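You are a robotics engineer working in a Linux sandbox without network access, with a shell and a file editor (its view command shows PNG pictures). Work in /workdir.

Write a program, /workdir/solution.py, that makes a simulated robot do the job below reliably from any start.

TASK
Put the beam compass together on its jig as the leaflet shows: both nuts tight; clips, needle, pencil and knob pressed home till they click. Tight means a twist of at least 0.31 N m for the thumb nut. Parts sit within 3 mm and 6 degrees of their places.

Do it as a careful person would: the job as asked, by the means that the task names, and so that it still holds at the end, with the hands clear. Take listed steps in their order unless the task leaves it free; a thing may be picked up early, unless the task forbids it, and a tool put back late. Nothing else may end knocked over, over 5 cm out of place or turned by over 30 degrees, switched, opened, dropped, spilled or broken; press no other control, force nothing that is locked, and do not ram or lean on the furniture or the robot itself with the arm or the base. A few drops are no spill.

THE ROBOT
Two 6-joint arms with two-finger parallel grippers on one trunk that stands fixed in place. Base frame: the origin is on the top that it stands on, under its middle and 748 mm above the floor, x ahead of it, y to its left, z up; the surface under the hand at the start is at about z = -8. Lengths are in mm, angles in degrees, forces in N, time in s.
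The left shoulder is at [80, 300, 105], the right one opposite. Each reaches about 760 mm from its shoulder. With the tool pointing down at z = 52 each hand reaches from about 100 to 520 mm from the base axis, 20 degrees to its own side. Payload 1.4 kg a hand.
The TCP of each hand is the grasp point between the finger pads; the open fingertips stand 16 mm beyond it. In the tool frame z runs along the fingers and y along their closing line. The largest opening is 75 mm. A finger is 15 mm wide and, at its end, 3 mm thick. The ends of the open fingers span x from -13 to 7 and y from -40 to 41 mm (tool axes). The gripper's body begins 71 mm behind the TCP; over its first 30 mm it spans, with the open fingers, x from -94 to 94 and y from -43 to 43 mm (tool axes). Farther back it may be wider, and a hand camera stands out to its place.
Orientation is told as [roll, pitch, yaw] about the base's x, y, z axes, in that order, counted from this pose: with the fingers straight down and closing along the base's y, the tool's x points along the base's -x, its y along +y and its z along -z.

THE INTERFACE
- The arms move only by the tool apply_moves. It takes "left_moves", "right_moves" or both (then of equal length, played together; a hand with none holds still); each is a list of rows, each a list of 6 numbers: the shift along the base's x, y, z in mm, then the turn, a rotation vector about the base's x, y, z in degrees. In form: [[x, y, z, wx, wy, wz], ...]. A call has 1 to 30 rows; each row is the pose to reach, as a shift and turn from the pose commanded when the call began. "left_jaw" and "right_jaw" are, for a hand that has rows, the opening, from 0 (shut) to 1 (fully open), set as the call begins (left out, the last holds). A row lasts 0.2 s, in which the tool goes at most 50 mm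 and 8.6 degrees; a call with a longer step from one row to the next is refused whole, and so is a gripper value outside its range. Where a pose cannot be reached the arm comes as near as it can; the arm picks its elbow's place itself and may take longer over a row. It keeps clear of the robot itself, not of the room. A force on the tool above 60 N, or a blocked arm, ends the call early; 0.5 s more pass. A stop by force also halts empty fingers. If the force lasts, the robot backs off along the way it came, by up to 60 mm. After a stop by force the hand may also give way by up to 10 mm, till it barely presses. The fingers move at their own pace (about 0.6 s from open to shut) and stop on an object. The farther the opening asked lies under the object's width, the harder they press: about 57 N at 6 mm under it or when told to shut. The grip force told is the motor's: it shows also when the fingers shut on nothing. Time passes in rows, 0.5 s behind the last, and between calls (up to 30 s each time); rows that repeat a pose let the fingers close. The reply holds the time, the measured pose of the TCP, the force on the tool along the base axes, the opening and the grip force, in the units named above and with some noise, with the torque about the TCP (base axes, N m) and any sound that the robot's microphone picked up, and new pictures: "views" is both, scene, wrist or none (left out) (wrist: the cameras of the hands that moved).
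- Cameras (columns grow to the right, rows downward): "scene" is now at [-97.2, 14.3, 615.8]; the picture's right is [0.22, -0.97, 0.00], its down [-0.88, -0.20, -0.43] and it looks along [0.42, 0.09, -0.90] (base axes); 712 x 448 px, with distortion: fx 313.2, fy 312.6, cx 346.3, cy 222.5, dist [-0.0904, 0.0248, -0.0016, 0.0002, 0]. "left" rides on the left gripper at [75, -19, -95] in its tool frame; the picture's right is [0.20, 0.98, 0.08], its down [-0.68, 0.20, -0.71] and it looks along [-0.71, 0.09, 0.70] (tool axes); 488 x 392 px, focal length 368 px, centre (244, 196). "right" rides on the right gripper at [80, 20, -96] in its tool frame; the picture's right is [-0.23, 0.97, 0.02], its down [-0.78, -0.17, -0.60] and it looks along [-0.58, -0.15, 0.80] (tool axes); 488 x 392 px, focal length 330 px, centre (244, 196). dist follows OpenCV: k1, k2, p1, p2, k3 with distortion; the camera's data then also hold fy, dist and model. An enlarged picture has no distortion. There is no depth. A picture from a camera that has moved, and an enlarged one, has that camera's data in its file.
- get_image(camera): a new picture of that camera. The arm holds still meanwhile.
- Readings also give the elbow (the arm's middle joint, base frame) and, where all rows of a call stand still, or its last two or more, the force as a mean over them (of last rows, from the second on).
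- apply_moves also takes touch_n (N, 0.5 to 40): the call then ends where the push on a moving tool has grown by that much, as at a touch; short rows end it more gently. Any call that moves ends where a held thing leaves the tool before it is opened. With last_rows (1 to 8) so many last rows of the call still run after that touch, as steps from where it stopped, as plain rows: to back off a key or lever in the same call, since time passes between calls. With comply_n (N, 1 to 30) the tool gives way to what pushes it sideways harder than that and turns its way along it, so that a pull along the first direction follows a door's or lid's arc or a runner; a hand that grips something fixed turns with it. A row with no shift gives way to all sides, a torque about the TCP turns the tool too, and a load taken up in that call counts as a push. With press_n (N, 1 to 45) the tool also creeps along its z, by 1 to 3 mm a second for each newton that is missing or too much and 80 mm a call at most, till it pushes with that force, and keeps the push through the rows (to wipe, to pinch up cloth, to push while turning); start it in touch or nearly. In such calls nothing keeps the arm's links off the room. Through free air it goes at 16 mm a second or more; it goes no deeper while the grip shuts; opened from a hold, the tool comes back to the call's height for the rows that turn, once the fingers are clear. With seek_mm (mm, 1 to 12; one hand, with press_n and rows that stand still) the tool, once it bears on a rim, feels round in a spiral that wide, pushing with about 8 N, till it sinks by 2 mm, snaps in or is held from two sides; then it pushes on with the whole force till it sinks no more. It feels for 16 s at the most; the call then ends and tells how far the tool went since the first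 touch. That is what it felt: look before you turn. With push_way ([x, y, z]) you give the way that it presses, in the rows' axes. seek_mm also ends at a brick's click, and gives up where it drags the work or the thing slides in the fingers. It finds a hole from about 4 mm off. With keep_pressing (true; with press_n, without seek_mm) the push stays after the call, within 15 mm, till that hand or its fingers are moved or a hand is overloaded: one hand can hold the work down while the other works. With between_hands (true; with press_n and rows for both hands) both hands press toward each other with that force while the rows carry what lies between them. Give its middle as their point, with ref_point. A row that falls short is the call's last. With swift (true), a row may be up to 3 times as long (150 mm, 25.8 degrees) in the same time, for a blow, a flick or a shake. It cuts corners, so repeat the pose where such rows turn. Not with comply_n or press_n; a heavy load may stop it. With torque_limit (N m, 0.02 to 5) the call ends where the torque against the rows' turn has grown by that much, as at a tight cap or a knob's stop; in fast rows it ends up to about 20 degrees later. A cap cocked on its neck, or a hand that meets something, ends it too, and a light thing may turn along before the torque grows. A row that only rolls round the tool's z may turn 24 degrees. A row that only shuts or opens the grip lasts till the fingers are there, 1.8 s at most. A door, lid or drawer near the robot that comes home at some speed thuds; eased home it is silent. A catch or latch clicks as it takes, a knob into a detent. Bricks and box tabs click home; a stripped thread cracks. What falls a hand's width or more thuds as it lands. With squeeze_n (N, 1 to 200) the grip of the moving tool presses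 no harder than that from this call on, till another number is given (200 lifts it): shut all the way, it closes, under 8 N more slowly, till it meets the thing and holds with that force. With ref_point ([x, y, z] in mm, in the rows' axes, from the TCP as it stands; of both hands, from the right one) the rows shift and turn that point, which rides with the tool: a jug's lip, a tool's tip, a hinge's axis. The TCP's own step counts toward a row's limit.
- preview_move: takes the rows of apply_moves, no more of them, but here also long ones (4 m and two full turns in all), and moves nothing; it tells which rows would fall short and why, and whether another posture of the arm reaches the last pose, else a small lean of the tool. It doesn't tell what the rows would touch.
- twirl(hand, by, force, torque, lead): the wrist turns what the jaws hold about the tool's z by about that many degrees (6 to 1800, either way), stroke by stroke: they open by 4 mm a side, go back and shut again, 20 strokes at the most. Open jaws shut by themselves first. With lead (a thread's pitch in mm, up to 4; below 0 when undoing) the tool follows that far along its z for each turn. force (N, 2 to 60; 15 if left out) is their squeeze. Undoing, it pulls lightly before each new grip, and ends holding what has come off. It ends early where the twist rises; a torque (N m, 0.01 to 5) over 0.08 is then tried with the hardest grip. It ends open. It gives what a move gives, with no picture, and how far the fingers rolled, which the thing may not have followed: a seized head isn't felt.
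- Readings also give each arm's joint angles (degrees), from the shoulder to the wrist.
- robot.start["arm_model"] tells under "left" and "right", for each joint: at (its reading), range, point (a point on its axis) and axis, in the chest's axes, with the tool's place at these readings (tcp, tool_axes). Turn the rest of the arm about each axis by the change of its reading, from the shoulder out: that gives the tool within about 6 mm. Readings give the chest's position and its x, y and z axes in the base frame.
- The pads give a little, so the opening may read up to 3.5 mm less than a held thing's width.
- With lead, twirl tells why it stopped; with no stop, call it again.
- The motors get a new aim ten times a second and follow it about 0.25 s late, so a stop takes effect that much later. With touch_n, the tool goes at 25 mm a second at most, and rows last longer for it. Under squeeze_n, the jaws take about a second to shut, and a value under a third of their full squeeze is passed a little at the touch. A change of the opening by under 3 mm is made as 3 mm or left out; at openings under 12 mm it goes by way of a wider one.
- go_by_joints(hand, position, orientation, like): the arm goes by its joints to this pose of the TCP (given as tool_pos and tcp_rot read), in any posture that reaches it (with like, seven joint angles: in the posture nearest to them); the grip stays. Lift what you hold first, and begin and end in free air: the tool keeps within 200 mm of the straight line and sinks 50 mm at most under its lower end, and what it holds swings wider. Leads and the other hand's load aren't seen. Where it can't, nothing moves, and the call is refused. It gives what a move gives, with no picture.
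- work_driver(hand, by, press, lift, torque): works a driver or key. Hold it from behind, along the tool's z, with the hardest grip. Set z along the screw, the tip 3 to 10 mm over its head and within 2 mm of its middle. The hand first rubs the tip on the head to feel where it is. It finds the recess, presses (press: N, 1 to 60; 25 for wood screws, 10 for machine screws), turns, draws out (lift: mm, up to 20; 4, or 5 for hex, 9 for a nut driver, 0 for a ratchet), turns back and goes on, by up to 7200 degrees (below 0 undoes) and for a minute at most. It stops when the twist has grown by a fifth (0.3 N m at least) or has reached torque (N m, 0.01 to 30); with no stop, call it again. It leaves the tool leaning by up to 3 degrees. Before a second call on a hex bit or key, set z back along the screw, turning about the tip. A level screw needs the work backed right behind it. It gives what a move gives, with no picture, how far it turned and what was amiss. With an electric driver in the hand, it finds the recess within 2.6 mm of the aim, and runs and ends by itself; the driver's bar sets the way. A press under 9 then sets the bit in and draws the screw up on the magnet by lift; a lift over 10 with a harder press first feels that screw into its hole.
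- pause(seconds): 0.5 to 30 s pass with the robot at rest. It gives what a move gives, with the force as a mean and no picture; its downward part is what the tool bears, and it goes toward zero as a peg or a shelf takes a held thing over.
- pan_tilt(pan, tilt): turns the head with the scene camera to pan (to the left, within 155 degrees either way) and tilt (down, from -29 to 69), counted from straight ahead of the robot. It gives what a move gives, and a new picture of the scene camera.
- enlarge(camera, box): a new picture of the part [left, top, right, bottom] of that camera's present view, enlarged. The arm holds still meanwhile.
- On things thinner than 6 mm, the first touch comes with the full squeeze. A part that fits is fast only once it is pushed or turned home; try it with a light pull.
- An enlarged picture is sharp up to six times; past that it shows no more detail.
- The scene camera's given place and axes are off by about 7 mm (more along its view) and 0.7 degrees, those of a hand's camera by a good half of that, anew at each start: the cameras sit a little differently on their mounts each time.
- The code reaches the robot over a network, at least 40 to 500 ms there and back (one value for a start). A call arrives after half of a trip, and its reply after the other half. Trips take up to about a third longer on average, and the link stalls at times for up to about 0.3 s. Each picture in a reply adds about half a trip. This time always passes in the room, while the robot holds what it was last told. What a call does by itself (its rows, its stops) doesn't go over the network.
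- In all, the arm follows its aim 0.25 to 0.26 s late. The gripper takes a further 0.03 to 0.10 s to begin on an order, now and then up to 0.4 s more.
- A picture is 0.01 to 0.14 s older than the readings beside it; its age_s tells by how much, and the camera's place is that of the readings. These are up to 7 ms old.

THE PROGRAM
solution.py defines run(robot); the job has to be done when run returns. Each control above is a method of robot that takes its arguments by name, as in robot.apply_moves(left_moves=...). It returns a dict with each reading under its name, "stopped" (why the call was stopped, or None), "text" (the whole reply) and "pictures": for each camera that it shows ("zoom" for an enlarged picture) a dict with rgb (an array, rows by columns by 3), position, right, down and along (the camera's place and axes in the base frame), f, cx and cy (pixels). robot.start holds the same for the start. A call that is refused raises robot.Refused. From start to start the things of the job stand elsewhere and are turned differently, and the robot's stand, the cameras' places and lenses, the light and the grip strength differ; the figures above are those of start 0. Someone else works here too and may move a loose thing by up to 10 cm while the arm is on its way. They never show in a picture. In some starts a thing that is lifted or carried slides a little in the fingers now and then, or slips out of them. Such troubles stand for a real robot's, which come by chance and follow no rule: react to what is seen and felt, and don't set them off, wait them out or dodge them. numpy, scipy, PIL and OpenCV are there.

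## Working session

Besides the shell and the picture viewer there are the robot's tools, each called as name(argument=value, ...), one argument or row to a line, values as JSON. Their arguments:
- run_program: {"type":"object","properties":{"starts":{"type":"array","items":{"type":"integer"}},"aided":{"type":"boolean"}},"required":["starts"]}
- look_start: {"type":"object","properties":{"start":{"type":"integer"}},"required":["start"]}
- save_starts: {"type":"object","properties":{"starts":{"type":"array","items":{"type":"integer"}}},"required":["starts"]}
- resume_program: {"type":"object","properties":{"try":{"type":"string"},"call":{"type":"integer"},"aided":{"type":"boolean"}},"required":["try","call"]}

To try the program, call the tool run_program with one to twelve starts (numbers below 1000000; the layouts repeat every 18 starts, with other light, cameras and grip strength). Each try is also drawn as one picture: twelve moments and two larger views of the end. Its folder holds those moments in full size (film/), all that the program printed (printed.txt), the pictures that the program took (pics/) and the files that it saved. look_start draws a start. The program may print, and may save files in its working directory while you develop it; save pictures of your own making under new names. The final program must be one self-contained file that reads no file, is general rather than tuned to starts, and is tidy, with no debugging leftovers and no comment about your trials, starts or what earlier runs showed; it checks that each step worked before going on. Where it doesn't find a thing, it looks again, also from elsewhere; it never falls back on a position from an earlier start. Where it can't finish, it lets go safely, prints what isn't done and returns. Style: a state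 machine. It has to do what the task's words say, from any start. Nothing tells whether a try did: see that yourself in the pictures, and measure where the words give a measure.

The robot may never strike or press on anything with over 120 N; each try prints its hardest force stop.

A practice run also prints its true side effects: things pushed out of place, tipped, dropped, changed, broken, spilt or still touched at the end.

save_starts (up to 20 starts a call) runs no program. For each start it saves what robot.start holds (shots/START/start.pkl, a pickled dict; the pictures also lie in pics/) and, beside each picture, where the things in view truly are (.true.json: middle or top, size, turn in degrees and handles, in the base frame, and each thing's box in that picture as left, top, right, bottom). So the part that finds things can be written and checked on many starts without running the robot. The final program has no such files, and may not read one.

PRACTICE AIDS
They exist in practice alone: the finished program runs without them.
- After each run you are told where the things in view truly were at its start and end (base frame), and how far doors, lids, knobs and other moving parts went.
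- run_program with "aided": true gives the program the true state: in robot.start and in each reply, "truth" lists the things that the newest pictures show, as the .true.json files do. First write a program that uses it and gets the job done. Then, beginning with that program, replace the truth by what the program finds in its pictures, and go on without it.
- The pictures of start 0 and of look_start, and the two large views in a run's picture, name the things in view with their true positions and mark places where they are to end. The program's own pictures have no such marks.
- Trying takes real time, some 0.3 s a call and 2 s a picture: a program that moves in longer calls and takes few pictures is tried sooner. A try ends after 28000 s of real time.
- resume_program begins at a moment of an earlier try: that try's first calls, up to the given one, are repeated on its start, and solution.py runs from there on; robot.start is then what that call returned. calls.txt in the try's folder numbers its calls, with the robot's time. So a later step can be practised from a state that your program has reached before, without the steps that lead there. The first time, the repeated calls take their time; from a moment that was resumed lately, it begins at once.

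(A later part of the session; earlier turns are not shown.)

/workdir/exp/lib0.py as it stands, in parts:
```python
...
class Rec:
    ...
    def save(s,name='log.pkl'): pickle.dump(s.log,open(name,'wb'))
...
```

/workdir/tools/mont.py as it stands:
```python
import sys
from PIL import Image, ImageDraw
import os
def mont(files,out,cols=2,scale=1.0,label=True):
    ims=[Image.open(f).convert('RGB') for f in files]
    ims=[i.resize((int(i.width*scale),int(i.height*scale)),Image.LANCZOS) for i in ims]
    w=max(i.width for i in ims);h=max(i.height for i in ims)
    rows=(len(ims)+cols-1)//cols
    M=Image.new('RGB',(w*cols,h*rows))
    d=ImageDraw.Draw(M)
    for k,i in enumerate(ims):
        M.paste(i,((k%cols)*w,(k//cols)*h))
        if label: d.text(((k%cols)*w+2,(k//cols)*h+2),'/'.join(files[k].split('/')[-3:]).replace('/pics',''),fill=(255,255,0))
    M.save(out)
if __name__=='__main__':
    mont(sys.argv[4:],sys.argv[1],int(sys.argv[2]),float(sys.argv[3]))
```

run_program(
  starts=[0,6,18,24],
  aided=true,
)

```text
start 0: the program ran to its end; ended at 124 s after 86 calls; force stops 0; side effects: none; picture: runs/006_start0/film.png
truly, at the start (base frame, mm): needle head middle [433.0, 241.0, 31.0], turned 9.0 degrees; pencil head middle [418.0, 399.0, 21.0], turned -126.0 degrees; compass beam middle [354.0, -254.0, 19.0], turned 179.0 degrees; pressure pad middle [381.0, 340.0, 14.0], turned -104.0 degrees; pressure pad middle [365.0, 272.0, 14.0], turned -104.0 degrees; thumb nut middle [241.0, 392.0, 0.0], turned -175.0 degrees; end clip middle [209.0, -158.0, 9.0], turned 161.0 degrees; thumb nut middle [218.0, 304.0, 0.0], turned 68.0 degrees; end clip middle [280.0, -139.0, 9.0], turned 130.0 degrees; compass needle middle [232.0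, -153.0, 62.0], turned -91.0 degrees; holder pencil middle [235.0, -220.0, 67.0], turned -2.0 degrees; wooden knob middle [407.0, -66.0, 5.0], turned 167.0 degrees; head board middle [378.0, 305.0, 1.0], turned -104.0 degrees; beam board middle [355.0, -204.0, 27.0], turned -91.0 degrees; white t-shirt middle [359.0, -505.0, 32.0], its own corners (two of the hem, then the upper outer ends) [[360.0, -443.0, -2.0], [363.0, -506.0, -2.0], [264.0, -542.0, -2.0], [438.0, -458.0, -2.0]], the middle of its top edge [354.0, -595.0, 0.0], 19% lying open; laundry tray middle [353.0, -504.0, 22.0], turned -91.0 degrees
truly, at the end (base frame, mm): needle head middle [433.0, 241.0, 31.0], turned 9.0 degrees; pencil head middle [418.0, 399.0, 21.0], turned -126.0 degrees; compass beam middle [354.0, -254.0, 19.0], turned 179.0 degrees; pressure pad middle [381.0, 340.0, 14.0], turned -104.0 degrees; pressure pad middle [365.0, 272.0, 14.0], turned -104.0 degrees; thumb nut middle [241.0, 392.0, 0.0], turned -175.0 degrees; end clip middle [209.0, -158.0, 9.0], turned 161.0 degrees; thumb nut middle [218.0, 304.0, 0.0], turned 68.0 degrees; end clip middle [280.0, -139.0, 9.0], turned 130.0 degrees; compass needle middle [232.0, -153.0, 62.0], turned -91.0 degrees; holder pencil middle [235.0, -220.0, 67.0], turned -2.0 degrees; wooden knob middle [407.0, -66.0, 5.0], turned 167.0 degrees; head board middle [378.0, 305.0, 1.0], turned -104.0 degrees; beam board middle [355.0, -204.0, 27.0], turned -91.0 degrees; white t-shirt middle [359.0, -505.0, 32.0], its own corners (two of the hem, then the upper outer ends) [[360.0, -443.0, -2.0], [363.0, -506.0, -2.0], [264.0, -542.0, -2.0], [438.0, -458.0, -2.0]], the middle of its top edge [354.0, -595.0, 0.0], 19% lying open; laundry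 tray middle [353.0, -504.0, 22.0], turned -91.0 degrees
6.2 -11.6  26.7  -3.8] 77.5845034122467
view 102.9 [256.9, -68.8, 212.6] [38.1, -13.2, 25.6] F [4.5, 0.5, 3.3] [-0.12, -0.01, 0.0] q [29.7, 0.8, 0.0, 91.0, 71.9, 53.0, 5.0] o 74.6 0.1
[ 30.3   0.    1.9 -19.2  38.3  -6. ] 78.66139316558838
view 104.3 [253.7, -139.3, 212.7] [26.2, -20.8, 42.5] F [2.2, 1.4, 0.7] [0.11, 0.0, -0.05] q [22.7, -4.4, 0.0, 91.5, 82.7, 58.5, -21.8] o 74.6 0.0
[22.7 -5.5  2.1 -6.8 30.5 22.8] 79.81245684623718
view 106.0 [253.1, -100.4, 182.0] [2.7, -28.0, 66.7] F [4.0, 1.7, 4.8] [0.0, 0.16, -0.04] q [41.0, -11.5, 0.0, 103.1, 63.8, 75.8, -23.3] o 74.6 0.1
[ 41.3 -12.1  14.1 -27.2  13.2  24. ] 81.02686166763306
view 107.5 [187.1, -119.1, 225.6] [1.8, -29.5, 73.6] F [-0.1, -1.1, -4.1] [0.1, -0.04, 0.12] q [49.0, -22.0, 0.0, 100.3, 75.0, 76.5, -21.8] o 74.6 0.1
[ 49.7 -21.9   9.3 -14.4  12.7  20.7] 82.0907781124115
view 108.9 [174.2, -107.3, 179.1] [-1.7, -28.1, 92.8] F [3.1, 1.5, 3.6] [-0.12, 0.03, -0.09] q [54.0, -23.2, 0.0, 111.7, 67.8, 74.2, -35.0] o 74.6 0.0
[ 54.5 -23.3  22.4 -23.5  16.7  36.2] 83.20983004570007
view 110.2 [183.1, -118.7, 175.1] [-11.1, -31.7, 108.5] F [0.0, 2.1, 3.0] [-0.13, 0.06, -0.08] q [49.3, -29.8, 0.0, 117.8, 64.8, 69.8, -51.1] o 74.6 0.1
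[ 49.3 -29.7  28.4 -26.4  21.2  52.3] 84.23257970809937
view 111.8 [277.3, -125.8, 176.7] [-37.5, -29.2, 115.1] F [0.9, 2.8, 3.4] [0.03, 0.15, 0.01] q [38.2, -33.8, 0.0, 128.1, 41.2, 76.1, -61.1] o 74.6 0.0
[ 37.7 -34.3  38.7 -49.7  13.3  62.3] 85.47466945648193
view 113.3 [229.3, -76.8, 188.1] [-25.8, -26.1, 97.0] F [-1.1, -2.6, -3.1] [0.07, 0.02, 0.08] q [61.9, -21.4, 0.0, 113.4, 52.6, 97.5, -31.3] o 74.6 0.2
[ 62.5 -20.7  21.8 -36.   -9.1  29.6] 86.54221272468567
view 115.0 [235.7, -142.5, 218.4] [-23.2, -33.5, 72.2] F [-1.2, 0.6, -4.2] [0.05, 0.0, 0.1] q [53.3, -30.6, 0.0, 112.1, 60.1, 102.0, -16.1] o 74.6 0.1
[ 53.3 -30.7  20.5 -28.7 -13.1  14.9] 87.79662942886353
view 116.9 [163.7, -87.8, 187.5] [-27.2, -21.7, 103.0] F [0.1, 1.2, 3.0] [0.09, 0.09, -0.01] q [79.8, -26.3, 0.0, 115.5, 60.5, 106.9, -22.5] o 74.6 0.0
[ 80.4 -25.9  26.2 -28.4 -18.2  23.2] 89.16645622253418
view 119.6 [155.3, -136.5, 197.0] [19.4, -28.8, 33.1] F [0.0, 1.4, 3.0] [-0.02, -0.15, 0.0] q [45.7, -36.0, 0.0, 116.5, 67.6, 77.0, 11.3] o 74.6 0.0
[ 44.8 -35.9  27.3 -21.5  14.5 -11.8] 90.96984434127808
view 121.6 [267.8, -39.2, 188.8] [25.5, 1.1, 3.6] F [-4.4, -2.5, -4.5] [-0.03, -0.14, 0.03] q [36.6, 8.0, 0.0, 85.9, 72.5, 68.2, 35.8] o 74.6 0.1
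[ 36.9   8.3  -5.  -16.9  22.8 -37.5] 92.42668795585632

start 6: the program ran to its end; ended at 126 s after 86 calls; force stops 0; side effects: none; picture: runs/006_start6/film.png
truly, at the start (base frame, mm): needle head middle [438.0, 146.0, 22.0], turned -17.0 degrees; pencil head middle [500.0, 343.0, 24.0], turned 51.0 degrees; compass beam middle [293.0, -270.0, 19.0], turned -1.0 degrees; pressure pad middle [366.0, 350.0, 15.0], turned 66.0 degrees; pressure pad middle [357.0, 277.0, 15.0], turned -100.0 degrees; thumb nut middle [292.0, 382.0, 10.0], turned -119.0 degrees; end clip middle [306.0, -166.0, 10.0], turned 81.0 degrees; thumb nut middle [274.0, 271.0, 10.0], turned 43.0 degrees; end clip middle [380.0, -89.0, 0.0], turned -93.0 degrees; compass needle middle [171.0, -169.0, 63.0], turned -91.0 degrees; holder pencil middle [170.0, -221.0, 68.0], turned -91.0 degrees; wooden knob middle [366.0, -235.0, 15.0], turned 37.0 degrees; head board middle [370.0, 316.0, 2.0], turned -100.0 degrees; beam board middle [294.0, -219.0, 27.0], turned -91.0 degrees; white t-shirt middle [255.0, -507.0, 32.0], its own corners (two of the hem, then the upper outer ends) [[266.0, -446.0, -2.0], [259.0, -509.0, -2.0], [156.0, -529.0, -2.0], [341.0, -474.0, -2.0]], the middle of its top edge [235.0, -596.0, 0.0], 19% lying open; compass jig middle [293.0, 56.0, 39.0], turned -101.0 degrees
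truly, at the end (base frame, mm): needle head middle [438.0, 146.0, 22.0], turned -17.0 degrees; pencil head middle [500.0, 343.0, 24.0], turned 51.0 degrees; compass beam middle [293.0, -270.0, 19.0], turned -1.0 degrees; pressure pad middle [366.0, 350.0, 15.0], turned 66.0 degrees; pressure pad middle [357.0, 277.0, 15.0], turned -100.0 degrees; thumb nut middle [292.0, 382.0, 10.0], turned -119.0 degrees; end clip middle [306.0, -166.0, 10.0], turned 81.0 degrees; thumb nut middle [274.0, 271.0, 10.0], turned 43.0 degrees; end clip middle [380.0, -89.0, 0.0], turned -93.0 degrees; compass needle middle [171.0, -169.0, 63.0], turned -91.0 degrees; holder pencil middle [170.0, -221.0, 68.0], turned -91.0 degrees; wooden knob middle [366.0, -235.0, 15.0], turned 37.0 degrees; head board middle [370.0, 316.0, 2.0], turned -100.0 degrees; beam board middle [294.0, -219.0, 27.0], turned -91.0 degrees; white t-shirt middle [255.0, -507.0, 32.0], its own corners (two of the hem, then the upper outer ends) [[266.0, -446.0, -2.0], [259.0, -509.0, -2.0], [156.0, -529.0, -2.0], [341.0, -474.0, -2.0]], the middle of its top edge [235.0, -596.0, 0.0], 19% lying open; laundry tray middle [250.0, -505.0, 21.0], turned -101.0 degrees
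.2  23.2] 79.10134530067444
view 102.5 [245.6, -74.0, 213.5] [-42.7, -9.9, 93.7] F [-1.0, -3.8, -4.0] [0.02, 0.12, -0.01] q [73.4, -10.8, 0.0, 104.5, 60.2, 126.3, -25.1] o 74.7 0.0
[ 72.8 -10.3  12.8 -30.2 -37.5  26.4] 80.24803853034973
view 103.8 [274.3, -71.4, 188.3] [-38.1, -13.0, 84.7] F [-2.0, -3.0, -2.1] [-0.17, -0.03, 0.03] q [65.7, -5.9, 0.0, 104.0, 56.2, 121.7, -21.9] o 74.7 0.0
[ 65.4  -5.2  12.7 -34.3 -30.7  20.7] 81.27952742576599
view 105.3 [259.1, -139.9, 200.2] [-29.6, -30.1, 65.0] F [0.5, 2.0, 3.2] [-0.01, -0.1, 0.04] q [56.1, -24.3, 0.0, 113.6, 56.7, 114.9, -8.5] o 74.7 0.0
[ 55.9 -24.3  24.2 -32.4 -24.2   7.1] 82.5153865814209
view 107.4 [156.8, -136.1, 196.7] [19.1, -28.5, 33.2] F [0.9, 1.7, 2.7] [-0.01, -0.13, 0.0] q [45.7, -35.5, 0.0, 116.2, 67.7, 77.2, 11.2] o 74.7 0.0
[ 44.8 -35.9  27.3 -21.5  14.5 -11.8] 84.00691199302673
view 109.3 [167.1, -81.5, 230.7] [41.8, -21.7, -1.5] F [2.6, -0.2, 2.9] [-0.09, 0.06, 0.09] q [47.3, -36.7, 0.0, 117.6, 54.5, 76.6, 46.0] o 74.7 0.1
[ 48.  -37.3  28.5 -36.6  12.8 -47.5] 85.37398052215576
view 111.0 [219.4, -29.9, 185.6] [44.9, -14.0, -10.4] F [-0.5, 1.4, 3.5] [-0.18, -0.03, -0.01] q [45.0, -24.3, 0.0, 124.0, 35.6, 74.9, 55.7] o 74.7 0.0
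[ 44.4 -24.2  35.1 -55.5  16.4 -56.6] 86.67583560943604
view 112.5 [190.3, 53.6, 192.9] [27.2, -18.5, -7.0] F [-0.5, -5.5, -4.8] [0.06, -0.01, 0.12] q [67.4, -1.2, 0.0, 95.5, 54.2, 98.5, 67.5] o 74.7 0.0
[ 67.3  -0.1   3.7 -34.1  -9.7 -68.6] 87.82350420951843
view 114.3 [186.0, 25.0, 201.3] [4.3, -30.1, 0.2] F [-0.2, -6.4, -4.8] [0.05, 0.09, 0.07] q [75.5, 9.8, 0.0, 76.9, 80.3, 117.7, 70.9] o 74.7 0.0
[ 75.8  10.7 -13.8  -9.2 -28.9 -72. ] 89.22491335868835
view 116.0 [224.4, 40.4, 212.6] [9.7, -17.2, 2.3] F [-4.4, -6.4, -6.1] [0.03, -0.08, -0.1] q [63.0, 16.5, 0.0, 65.1, 81.3, 99.9, 57.7] o 74.7 0.1
[ 63.   18.  -26.8  -7.5  -9.1 -57.1] 90.44578146934509
view 118.8 [171.5, 11.0, 194.7] [-21.7, -14.9, 69.2] F [1.6, 7.6, 3.8] [0.12, 0.06, -0.07] q [80.7, 13.9, 0.0, 74.6, 81.4, 114.2, 12.2] o 74.7 0.0
[ 81.2  12.3 -14.4  -8.2 -25.5 -11.2] 92.36853861808777
view 121.3 [269.3, -117.0, 211.7] [-42.5, -6.4, 114.4] F [-1.5, 2.8, 3.7] [-0.06, 0.03, -0.14] q [60.0, -27.8, 0.0, 118.5, 50.1, 109.1, -58.7] o 74.7 0.0
[ 59.2 -28.2  29.4 -41.2 -18.   60. ] 94.04679703712463
view 122.8 [281.1, -132.4, 177.5] [-37.7, -27.6, 113.7] F [1.0, 2.7, 3.9] [-0.06, 0.06, -0.14] q [37.9, -33.8, 0.0, 127.7, 41.8, 78.1, -61.4] o 74.7 0.1
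[ 37.7 -34.3  38.7 -49.7  13.3  62.3] 95.12985610961914

start 18: the program ran to its end; ended at 125 s after 86 calls; force stops 0; side effects: none; picture: runs/006_start18/film.png
truly, at the start (base frame, mm): needle head middle [433.0, 241.0, 31.0], turned 9.0 degrees; pencil head middle [418.0, 399.0, 21.0], turned -126.0 degrees; compass beam middle [354.0, -254.0, 19.0], turned 179.0 degrees; pressure pad middle [381.0, 340.0, 14.0], turned -104.0 degrees; pressure pad middle [365.0, 272.0, 14.0], turned -104.0 degrees; thumb nut middle [241.0, 392.0, 0.0], turned -175.0 degrees; end clip middle [209.0, -158.0, 9.0], turned 161.0 degrees; thumb nut middle [218.0, 304.0, 0.0], turned 68.0 degrees; end clip middle [280.0, -139.0, 9.0], turned 130.0 degrees; compass needle middle [232.0, -153.0, 62.0], turned -91.0 degrees; holder pencil middle [235.0, -220.0, 67.0], turned -3.0 degrees; wooden knob middle [407.0, -66.0, 5.0], turned 167.0 degrees; head board middle [378.0, 305.0, 1.0], turned -104.0 degrees; beam board middle [355.0, -204.0, 27.0], turned -91.0 degrees; white t-shirt middle [359.0, -505.0, 32.0], its own corners (two of the hem, then the upper outer ends) [[360.0, -443.0, -2.0], [363.0, -506.0, -2.0], [264.0, -542.0, -2.0], [438.0, -458.0, -2.0]], the middle of its top edge [354.0, -595.0, 0.0], 19% lying open; laundry tray middle [353.0, -504.0, 22.0], turned -91.0 degrees
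truly, at the end (base frame, mm): needle head middle [433.0, 241.0, 31.0], turned 9.0 degrees; pencil head middle [418.0, 399.0, 21.0], turned -126.0 degrees; compass beam middle [354.0, -254.0, 19.0], turned 179.0 degrees; pressure pad middle [381.0, 340.0, 14.0], turned -104.0 degrees; pressure pad middle [365.0, 272.0, 14.0], turned -104.0 degrees; thumb nut middle [241.0, 392.0, 0.0], turned -175.0 degrees; end clip middle [209.0, -158.0, 9.0], turned 161.0 degrees; thumb nut middle [218.0, 304.0, 0.0], turned 68.0 degrees; end clip middle [280.0, -139.0, 9.0], turned 130.0 degrees; compass needle middle [232.0, -153.0, 62.0], turned -91.0 degrees; holder pencil middle [235.0, -220.0, 67.0], turned -3.0 degrees; wooden knob middle [407.0, -66.0, 5.0], turned 167.0 degrees; head board middle [378.0, 305.0, 1.0], turned -104.0 degrees; beam board middle [355.0, -204.0, 27.0], turned -91.0 degrees; white t-shirt middle [359.0, -505.0, 32.0], its own corners (two of the hem, then the upper outer ends) [[360.0, -443.0, -2.0], [363.0, -506.0, -2.0], [264.0, -542.0, -2.0], [438.0, -458.0, -2.0]], the middle of its top edge [354.0, -595.0, 0.0], 19% lying open; laundry tray middle [353.0, -504.0, 22.0], turned -91.0 degrees
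12.7  32.7  32.5] 77.77746033668518
view 100.8 [278.4, -142.7, 192.6] [-2.5, -15.8, 85.4] F [-3.2, -3.5, -6.2] [0.1, -0.01, -0.06] q [36.3, -3.7, 0.0, 91.8, 79.6, 79.8, -47.7] o 74.9 0.1
[36.8 -3.6  1.2 -9.9  9.  48.6] 79.1925778388977
view 102.1 [293.3, -130.6, 195.6] [-12.5, -12.1, 82.8] F [-1.8, -1.9, -1.1] [0.0, 0.08, 0.09] q [42.6, -3.4, 0.0, 92.1, 74.1, 91.9, -39.1] o 74.9 0.0
[ 43.   -2.5   1.8 -16.8  -3.2  37.9] 80.22084403038025
view 103.5 [334.6, -91.3, 185.9] [-15.8, -11.5, 101.8] F [-4.9, -3.1, -4.0] [-0.09, 0.07, -0.08] q [42.7, 4.2, 0.0, 87.4, 69.0, 88.6, -57.3] o 74.9 0.1
[ 42.3   4.8  -3.6 -21.8   2.6  58.7] 81.29112529754639
view 105.2 [312.5, -106.1, 226.7] [-33.9, 1.7, 119.0] F [2.4, 2.0, 2.9] [0.02, 0.13, -0.04] q [52.2, -13.3, 0.0, 102.1, 59.9, 104.1, -71.3] o 74.9 0.0
[ 52.9 -13.9  13.2 -31.1 -15.8  72. ] 82.46833205223083
view 107.5 [181.7, -99.3, 181.8] [-4.6, -29.3, 96.4] F [3.1, 1.5, 2.3] [0.03, -0.18, 0.03] q [54.2, -22.7, 0.0, 111.3, 65.9, 74.4, -37.4] o 74.9 0.1
[ 54.5 -23.3  22.4 -23.5  16.7  36.2] 84.13483381271362
view 109.3 [271.8, -135.6, 176.9] [-16.1, -17.2, 69.1] F [-3.6, -2.4, -3.5] [0.03, 0.03, 0.11] q [46.5, -11.6, 0.0, 104.5, 65.1, 98.4, -21.8] o 74.9 0.1
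[ 46.2 -11.3  13.2 -24.3  -9.5  20.7] 85.47573971748352
view 111.1 [174.0, -73.0, 175.3] [-11.6, -9.5, 100.3] F [-1.1, -4.2, -4.0] [0.11, -0.06, -0.08] q [71.8, -7.7, 0.0, 100.4, 73.5, 95.8, -28.2] o 74.9 0.0
[ 72.   -7.2   9.4 -15.8  -5.1  29.1] 86.81058669090271
view 114.2 [296.9, -99.9, 169.6] [25.5, -4.9, 24.2] F [-5.8, -2.1, -3.7] [-0.06, -0.15, 0.07] q [26.6, 11.2, 0.0, 85.2, 77.5, 64.7, 2.7] o 74.9 0.1
[ 26.6  12.3  -6.2 -11.6  26.7  -3.8] 88.81895518302917
view 115.7 [256.3, -69.2, 213.3] [37.9, -13.3, 25.7] F [4.8, 1.5, 4.2] [-0.13, -0.05, 0.02] q [29.8, 0.7, 0.0, 90.9, 72.2, 53.2, 5.0] o 74.9 0.2
[ 30.3   0.    1.9 -19.2  38.3  -6. ] 90.04592299461365
view 117.1 [249.7, -68.1, 179.1] [39.5, 4.0, 12.7] F [0.4, 1.0, 2.2] [-0.11, -0.04, 0.0] q [27.9, 3.6, 0.0, 98.3, 69.7, 51.1, 19.7] o 74.9 0.0
[ 27.8   4.2   9.2 -21.5  40.2 -21.2] 91.2134141921997
view 118.3 [261.9, -75.4, 169.7] [36.1, 15.6, 9.4] F [-6.4, -0.8, -3.7] [-0.07, -0.04, -0.08] q [25.5, 13.0, 0.0, 91.0, 79.4, 51.2, 20.0] o 74.9 0.1
[ 25.   13.9  -0.2  -9.8  39.6 -19.2] 92.23772931098938
view 121.4 [148.1, 110.5, 215.7] [30.1, -17.1, -36.6] F [0.5, -7.7, -4.2] [-0.07, 0.09, 0.08] q [83.7, 12.8, 0.0, 74.1, 72.8, 118.2, 110.5] o 74.9 0.0
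[  84.    14.   -17.4  -17.2  -29.9 -112.3] 94.1225745677948

start 24: the program ran to its end; ended at 164 s after 86 calls; force stops 0; side effects: none; picture: runs/006_start24/film.png
truly, at the start (base frame, mm): needle head middle [438.0, 146.0, 22.0], turned -17.0 degrees; pencil head middle [507.0, 344.0, 22.0], turned 41.0 degrees; compass beam middle [293.0, -270.0, 19.0], turned -1.0 degrees; pressure pad middle [366.0, 350.0, 15.0], turned 66.0 degrees; pressure pad middle [357.0, 277.0, 15.0], turned -100.0 degrees; thumb nut middle [292.0, 382.0, 10.0], turned -119.0 degrees; end clip middle [306.0, -166.0, 10.0], turned 81.0 degrees; thumb nut middle [274.0, 271.0, 10.0], turned 43.0 degrees; end clip middle [380.0, -89.0, 0.0], turned -93.0 degrees; compass needle middle [171.0, -169.0, 63.0], turned -91.0 degrees; holder pencil middle [170.0, -221.0, 68.0], turned -91.0 degrees; wooden knob middle [366.0, -235.0, 15.0], turned 37.0 degrees; head board middle [370.0, 316.0, 2.0], turned -100.0 degrees; beam board middle [294.0, -219.0, 27.0], turned -91.0 degrees; white t-shirt middle [255.0, -507.0, 32.0], its own corners (two of the hem, then the upper outer ends) [[266.0, -446.0, -2.0], [259.0, -509.0, -2.0], [156.0, -529.0, -2.0], [341.0, -474.0, -2.0]], the middle of its top edge [235.0, -596.0, 0.0], 19% lying open; compass jig middle [293.0, 56.0, 39.0], turned -101.0 degrees
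truly, at the end (base frame, mm): needle head middle [438.0, 146.0, 22.0], turned -17.0 degrees; pencil head middle [507.0, 344.0, 22.0], turned 41.0 degrees; compass beam middle [293.0, -270.0, 19.0], turned -1.0 degrees; pressure pad middle [366.0, 350.0, 15.0], turned 66.0 degrees; pressure pad middle [357.0, 277.0, 15.0], turned -100.0 degrees; thumb nut middle [292.0, 382.0, 10.0], turned -119.0 degrees; end clip middle [306.0, -166.0, 10.0], turned 81.0 degrees; thumb nut middle [274.0, 271.0, 10.0], turned 43.0 degrees; end clip middle [380.0, -89.0, 0.0], turned -93.0 degrees; compass needle middle [171.0, -169.0, 63.0], turned -91.0 degrees; holder pencil middle [170.0, -221.0, 68.0], turned -91.0 degrees; wooden knob middle [366.0, -235.0, 15.0], turned 37.0 degrees; head board middle [370.0, 316.0, 2.0], turned -100.0 degrees; beam board middle [294.0, -219.0, 27.0], turned -91.0 degrees; white t-shirt middle [255.0, -507.0, 32.0], its own corners (two of the hem, then the upper outer ends) [[266.0, -446.0, -2.0], [259.0, -509.0, -2.0], [156.0, -529.0, -2.0], [341.0, -474.0, -2.0]], the middle of its top edge [235.0, -596.0, 0.0], 19% lying open; laundry tray middle [250.0, -505.0, 21.0], turned -101.0 degrees
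 70.6  -8.4   9.9 -32.4  -9.2 -24.6] 96.52629208564758
view 136.0 [165.6, 21.6, 185.1] [16.5, -21.0, 29.2] F [-2.2, -4.6, -4.6] [0.05, -0.14, 0.05] q [67.2, -1.1, 0.0, 94.1, 60.5, 89.3, 35.1] o 75.0 0.0
[ 66.7  -0.1   2.7 -28.4   1.7 -36.1] 97.92619109153748
view 138.4 [188.8, 47.1, 194.2] [25.3, -18.3, -6.4] F [-1.2, -3.5, -1.2] [-0.1, 0.09, 0.07] q [67.4, -0.9, 0.0, 94.2, 57.1, 98.9, 67.3] o 75.0 0.0
[ 67.3  -0.1   3.7 -34.1  -9.7 -68.6] 99.47419571876526
view 140.6 [185.6, 26.0, 200.3] [4.8, -30.2, -0.1] F [0.0, -6.6, -5.5] [0.06, 0.08, 0.09] q [75.6, 9.5, 0.0, 77.6, 79.5, 117.7, 71.1] o 75.0 0.0
[ 75.8  10.7 -13.8  -9.2 -28.9 -72. ] 100.92747211456299
view 143.1 [268.2, -35.8, 187.2] [24.2, 3.0, 1.3] F [4.9, 3.3, 3.9] [-0.12, 0.03, -0.09] q [37.0, 9.4, 0.0, 84.5, 73.7, 68.8, 38.7] o 75.0 0.1
[ 36.9   8.3  -5.  -16.9  22.8 -37.5] 102.61640191078186
view 145.0 [297.2, -95.7, 173.1] [26.0, -4.4, 22.0] F [-4.5, -0.4, -2.4] [-0.05, -0.09, -0.08] q [26.8, 11.3, 0.0, 84.5, 77.5, 64.5, 5.3] o 75.0 0.0
[ 26.6  12.3  -6.2 -11.6  26.7  -3.8] 104.02888464927673
view 147.0 [255.3, -68.5, 212.9] [38.1, -13.2, 25.7] F [4.5, 0.1, 3.1] [-0.14, -0.07, 0.05] q [29.9, 0.6, 0.0, 91.3, 71.9, 53.0, 5.1] o 75.0 0.0
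[ 30.3   0.    1.9 -19.2  38.3  -6. ] 105.30524587631226
view 148.8 [241.8, -29.6, 197.9] [37.9, -18.9, 32.3] F [5.1, 1.0, 3.3] [0.02, 0.08, 0.08] q [37.9, 0.0, 0.0, 95.7, 61.4, 54.1, 6.6] o 75.0 0.0
[ 38.1  -0.9   6.3 -29.5  34.9  -7.2] 106.51168632507324
view 150.9 [250.2, -139.9, 205.6] [26.4, -19.5, 42.3] F [-1.2, 0.9, -2.9] [0.07, 0.01, -0.02] q [23.1, -4.6, 0.0, 93.3, 82.1, 58.7, -21.3] o 75.0 0.2
[22.7 -5.5  2.1 -6.8 30.5 22.8] 107.90727686882019
view 153.4 [291.3, -27.8, 184.0] [5.3, -12.5, 63.8] F [-4.1, -5.6, -4.9] [0.09, -0.04, 0.09] q [47.6, 20.9, 0.0, 65.2, 83.3, 81.4, -16.0] o 75.0 0.1
[ 47.5  21.7 -25.8  -6.1   7.8  15.5] 109.6120343208313
view 156.0 [150.0, -143.2, 194.8] [19.0, -26.8, 33.5] F [-1.0, 1.4, 2.9] [-0.15, -0.01, 0.02] q [45.2, -36.0, 0.0, 116.3, 70.0, 76.5, 10.7] o 75.0 0.0
[ 44.8 -35.9  27.3 -21.5  14.5 -11.8] 111.26160478591919
view 158.3 [165.6, -82.2, 230.4] [41.7, -21.6, -1.3] F [2.1, 0.6, 4.2] [-0.11, -0.04, 0.05] q [47.4, -36.9, 0.0, 117.6, 54.8, 76.6, 45.9] o 75.0 0.0
[ 48.  -37.3  28.5 -36.6  12.8 -47.5] 112.80114197731018
view 160.2 [218.2, -31.2, 185.1] [44.6, -13.9, -10.2] F [-1.3, 0.3, 2.7] [-0.15, -0.02, 0.02] q [45.0, -24.4, 0.0, 124.0, 36.1, 74.9, 55.6] o 75.0 0.1
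[ 44.4 -24.2  35.1 -55.5  16.4 -56.6] 114.13738059997559
```

```bash
cd /workdir; ls runs; ls -la --time-style=full-iso runs/00[6-9]*/{solution.py,printed.txt}; grep -E "STOP|^no" runs/00[6-9]*/printed.txt
```

```text
002_start0
003_start0
005_start0
006_start0
006_start18
006_start24
006_start6
-rw-r--r-- 1 agent agent 10190 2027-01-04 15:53:34.342473380 +0000 runs/006_start0/printed.txt
-rw-r--r-- 1 agent agent  5721 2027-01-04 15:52:00.920547992 +0000 runs/006_start0/solution.py
-rw-r--r-- 1 agent agent 10189 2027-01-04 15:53:36.038473452 +0000 runs/006_start18/printed.txt
-rw-r--r-- 1 agent agent  5721 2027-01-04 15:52:01.084437170 +0000 runs/006_start18/solution.py
-rw-r--r-- 1 agent agent 10208 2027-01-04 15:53:58.562474402 +0000 runs/006_start24/printed.txt
-rw-r--r-- 1 agent agent  5721 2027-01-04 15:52:03.699567400 +0000 runs/006_start24/solution.py
-rw-r--r-- 1 agent agent 10195 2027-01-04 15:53:40.246473629 +0000 runs/006_start6/printed.txt
-rw-r--r-- 1 agent agent  5721 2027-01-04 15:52:04.419355075 +0000 runs/006_start6/solution.py
```

```bash
cd /workdir; ls runs/006_start6/pics/*zoom.png | head -30 | tr '\n' ' '; python3 tools/mont.py tmp/a.png 2 1 $(ls runs/006_start6/pics/*zoom.png | sed -n '4p;7p;8p;9p;10p;11p')
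```

```text
runs/006_start6/pics/002_zoom.png runs/006_start6/pics/003_zoom.png runs/006_start6/pics/004_zoom.png runs/006_start6/pics/009_zoom.png runs/006_start6/pics/010_zoom.png runs/006_start6/pics/013_zoom.png runs/006_start6/pics/014_zoom.png runs/006_start6/pics/018_zoom.png runs/006_start6/pics/019_zoom.png runs/006_start6/pics/023_zoom.png runs/006_start6/pics/024_zoom.png runs/006_start6/pics/060_zoom.png runs/006_start6/pics/061_zoom.png runs/006_start6/pics/065_zoom.png runs/006_start6/pics/066_zoom.png runs/006_start6/pics/069_zoom.png runs/006_start6/pics/070_zoom.png runs/006_start6/pics/074_zoom.png runs/006_start6/pics/075_zoom.png 
```

View /workdir/tmp/a.png

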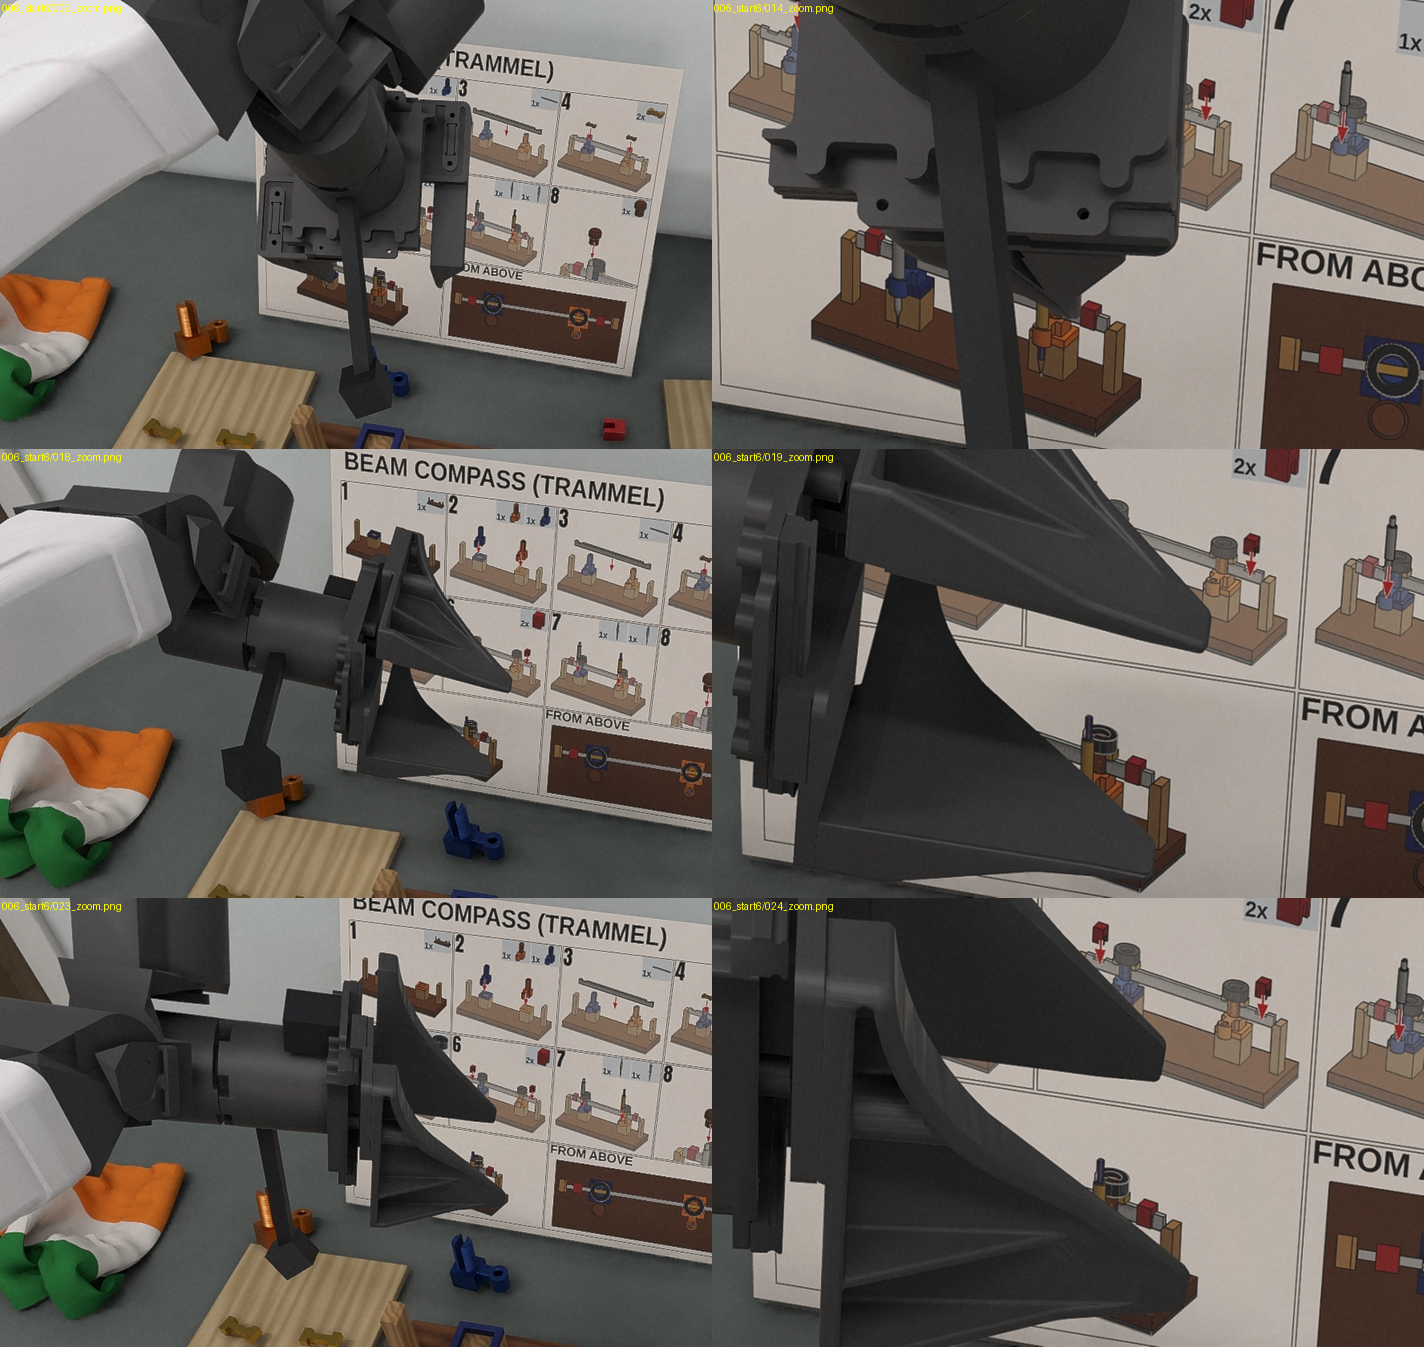

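```bash
cd /workdir; python3 tools/mont.py tmp/a.png 2 1 runs/006_start6/pics/00[24]_zoom.png;  python3 tools/mont.py tmp/b.png 4 0.73 $(ls runs/006_start6/pics/0[2-9]*_left.png | head -4) $(ls runs/006_start24/pics/*_right.png | tail -4); python3 - <<'EOF'
from PIL import Image
a=Image.open('/workdir/tmp/a.png');b=Image.open('/workdir/tmp/b.png')
M=Image.new('RGB',(a.width,a.height+b.height));M.paste(a,(0,0));M.paste(b,(0,a.height));M.save('/workdir/tmp/a.png')
EOF
```

```text
(no output)
```

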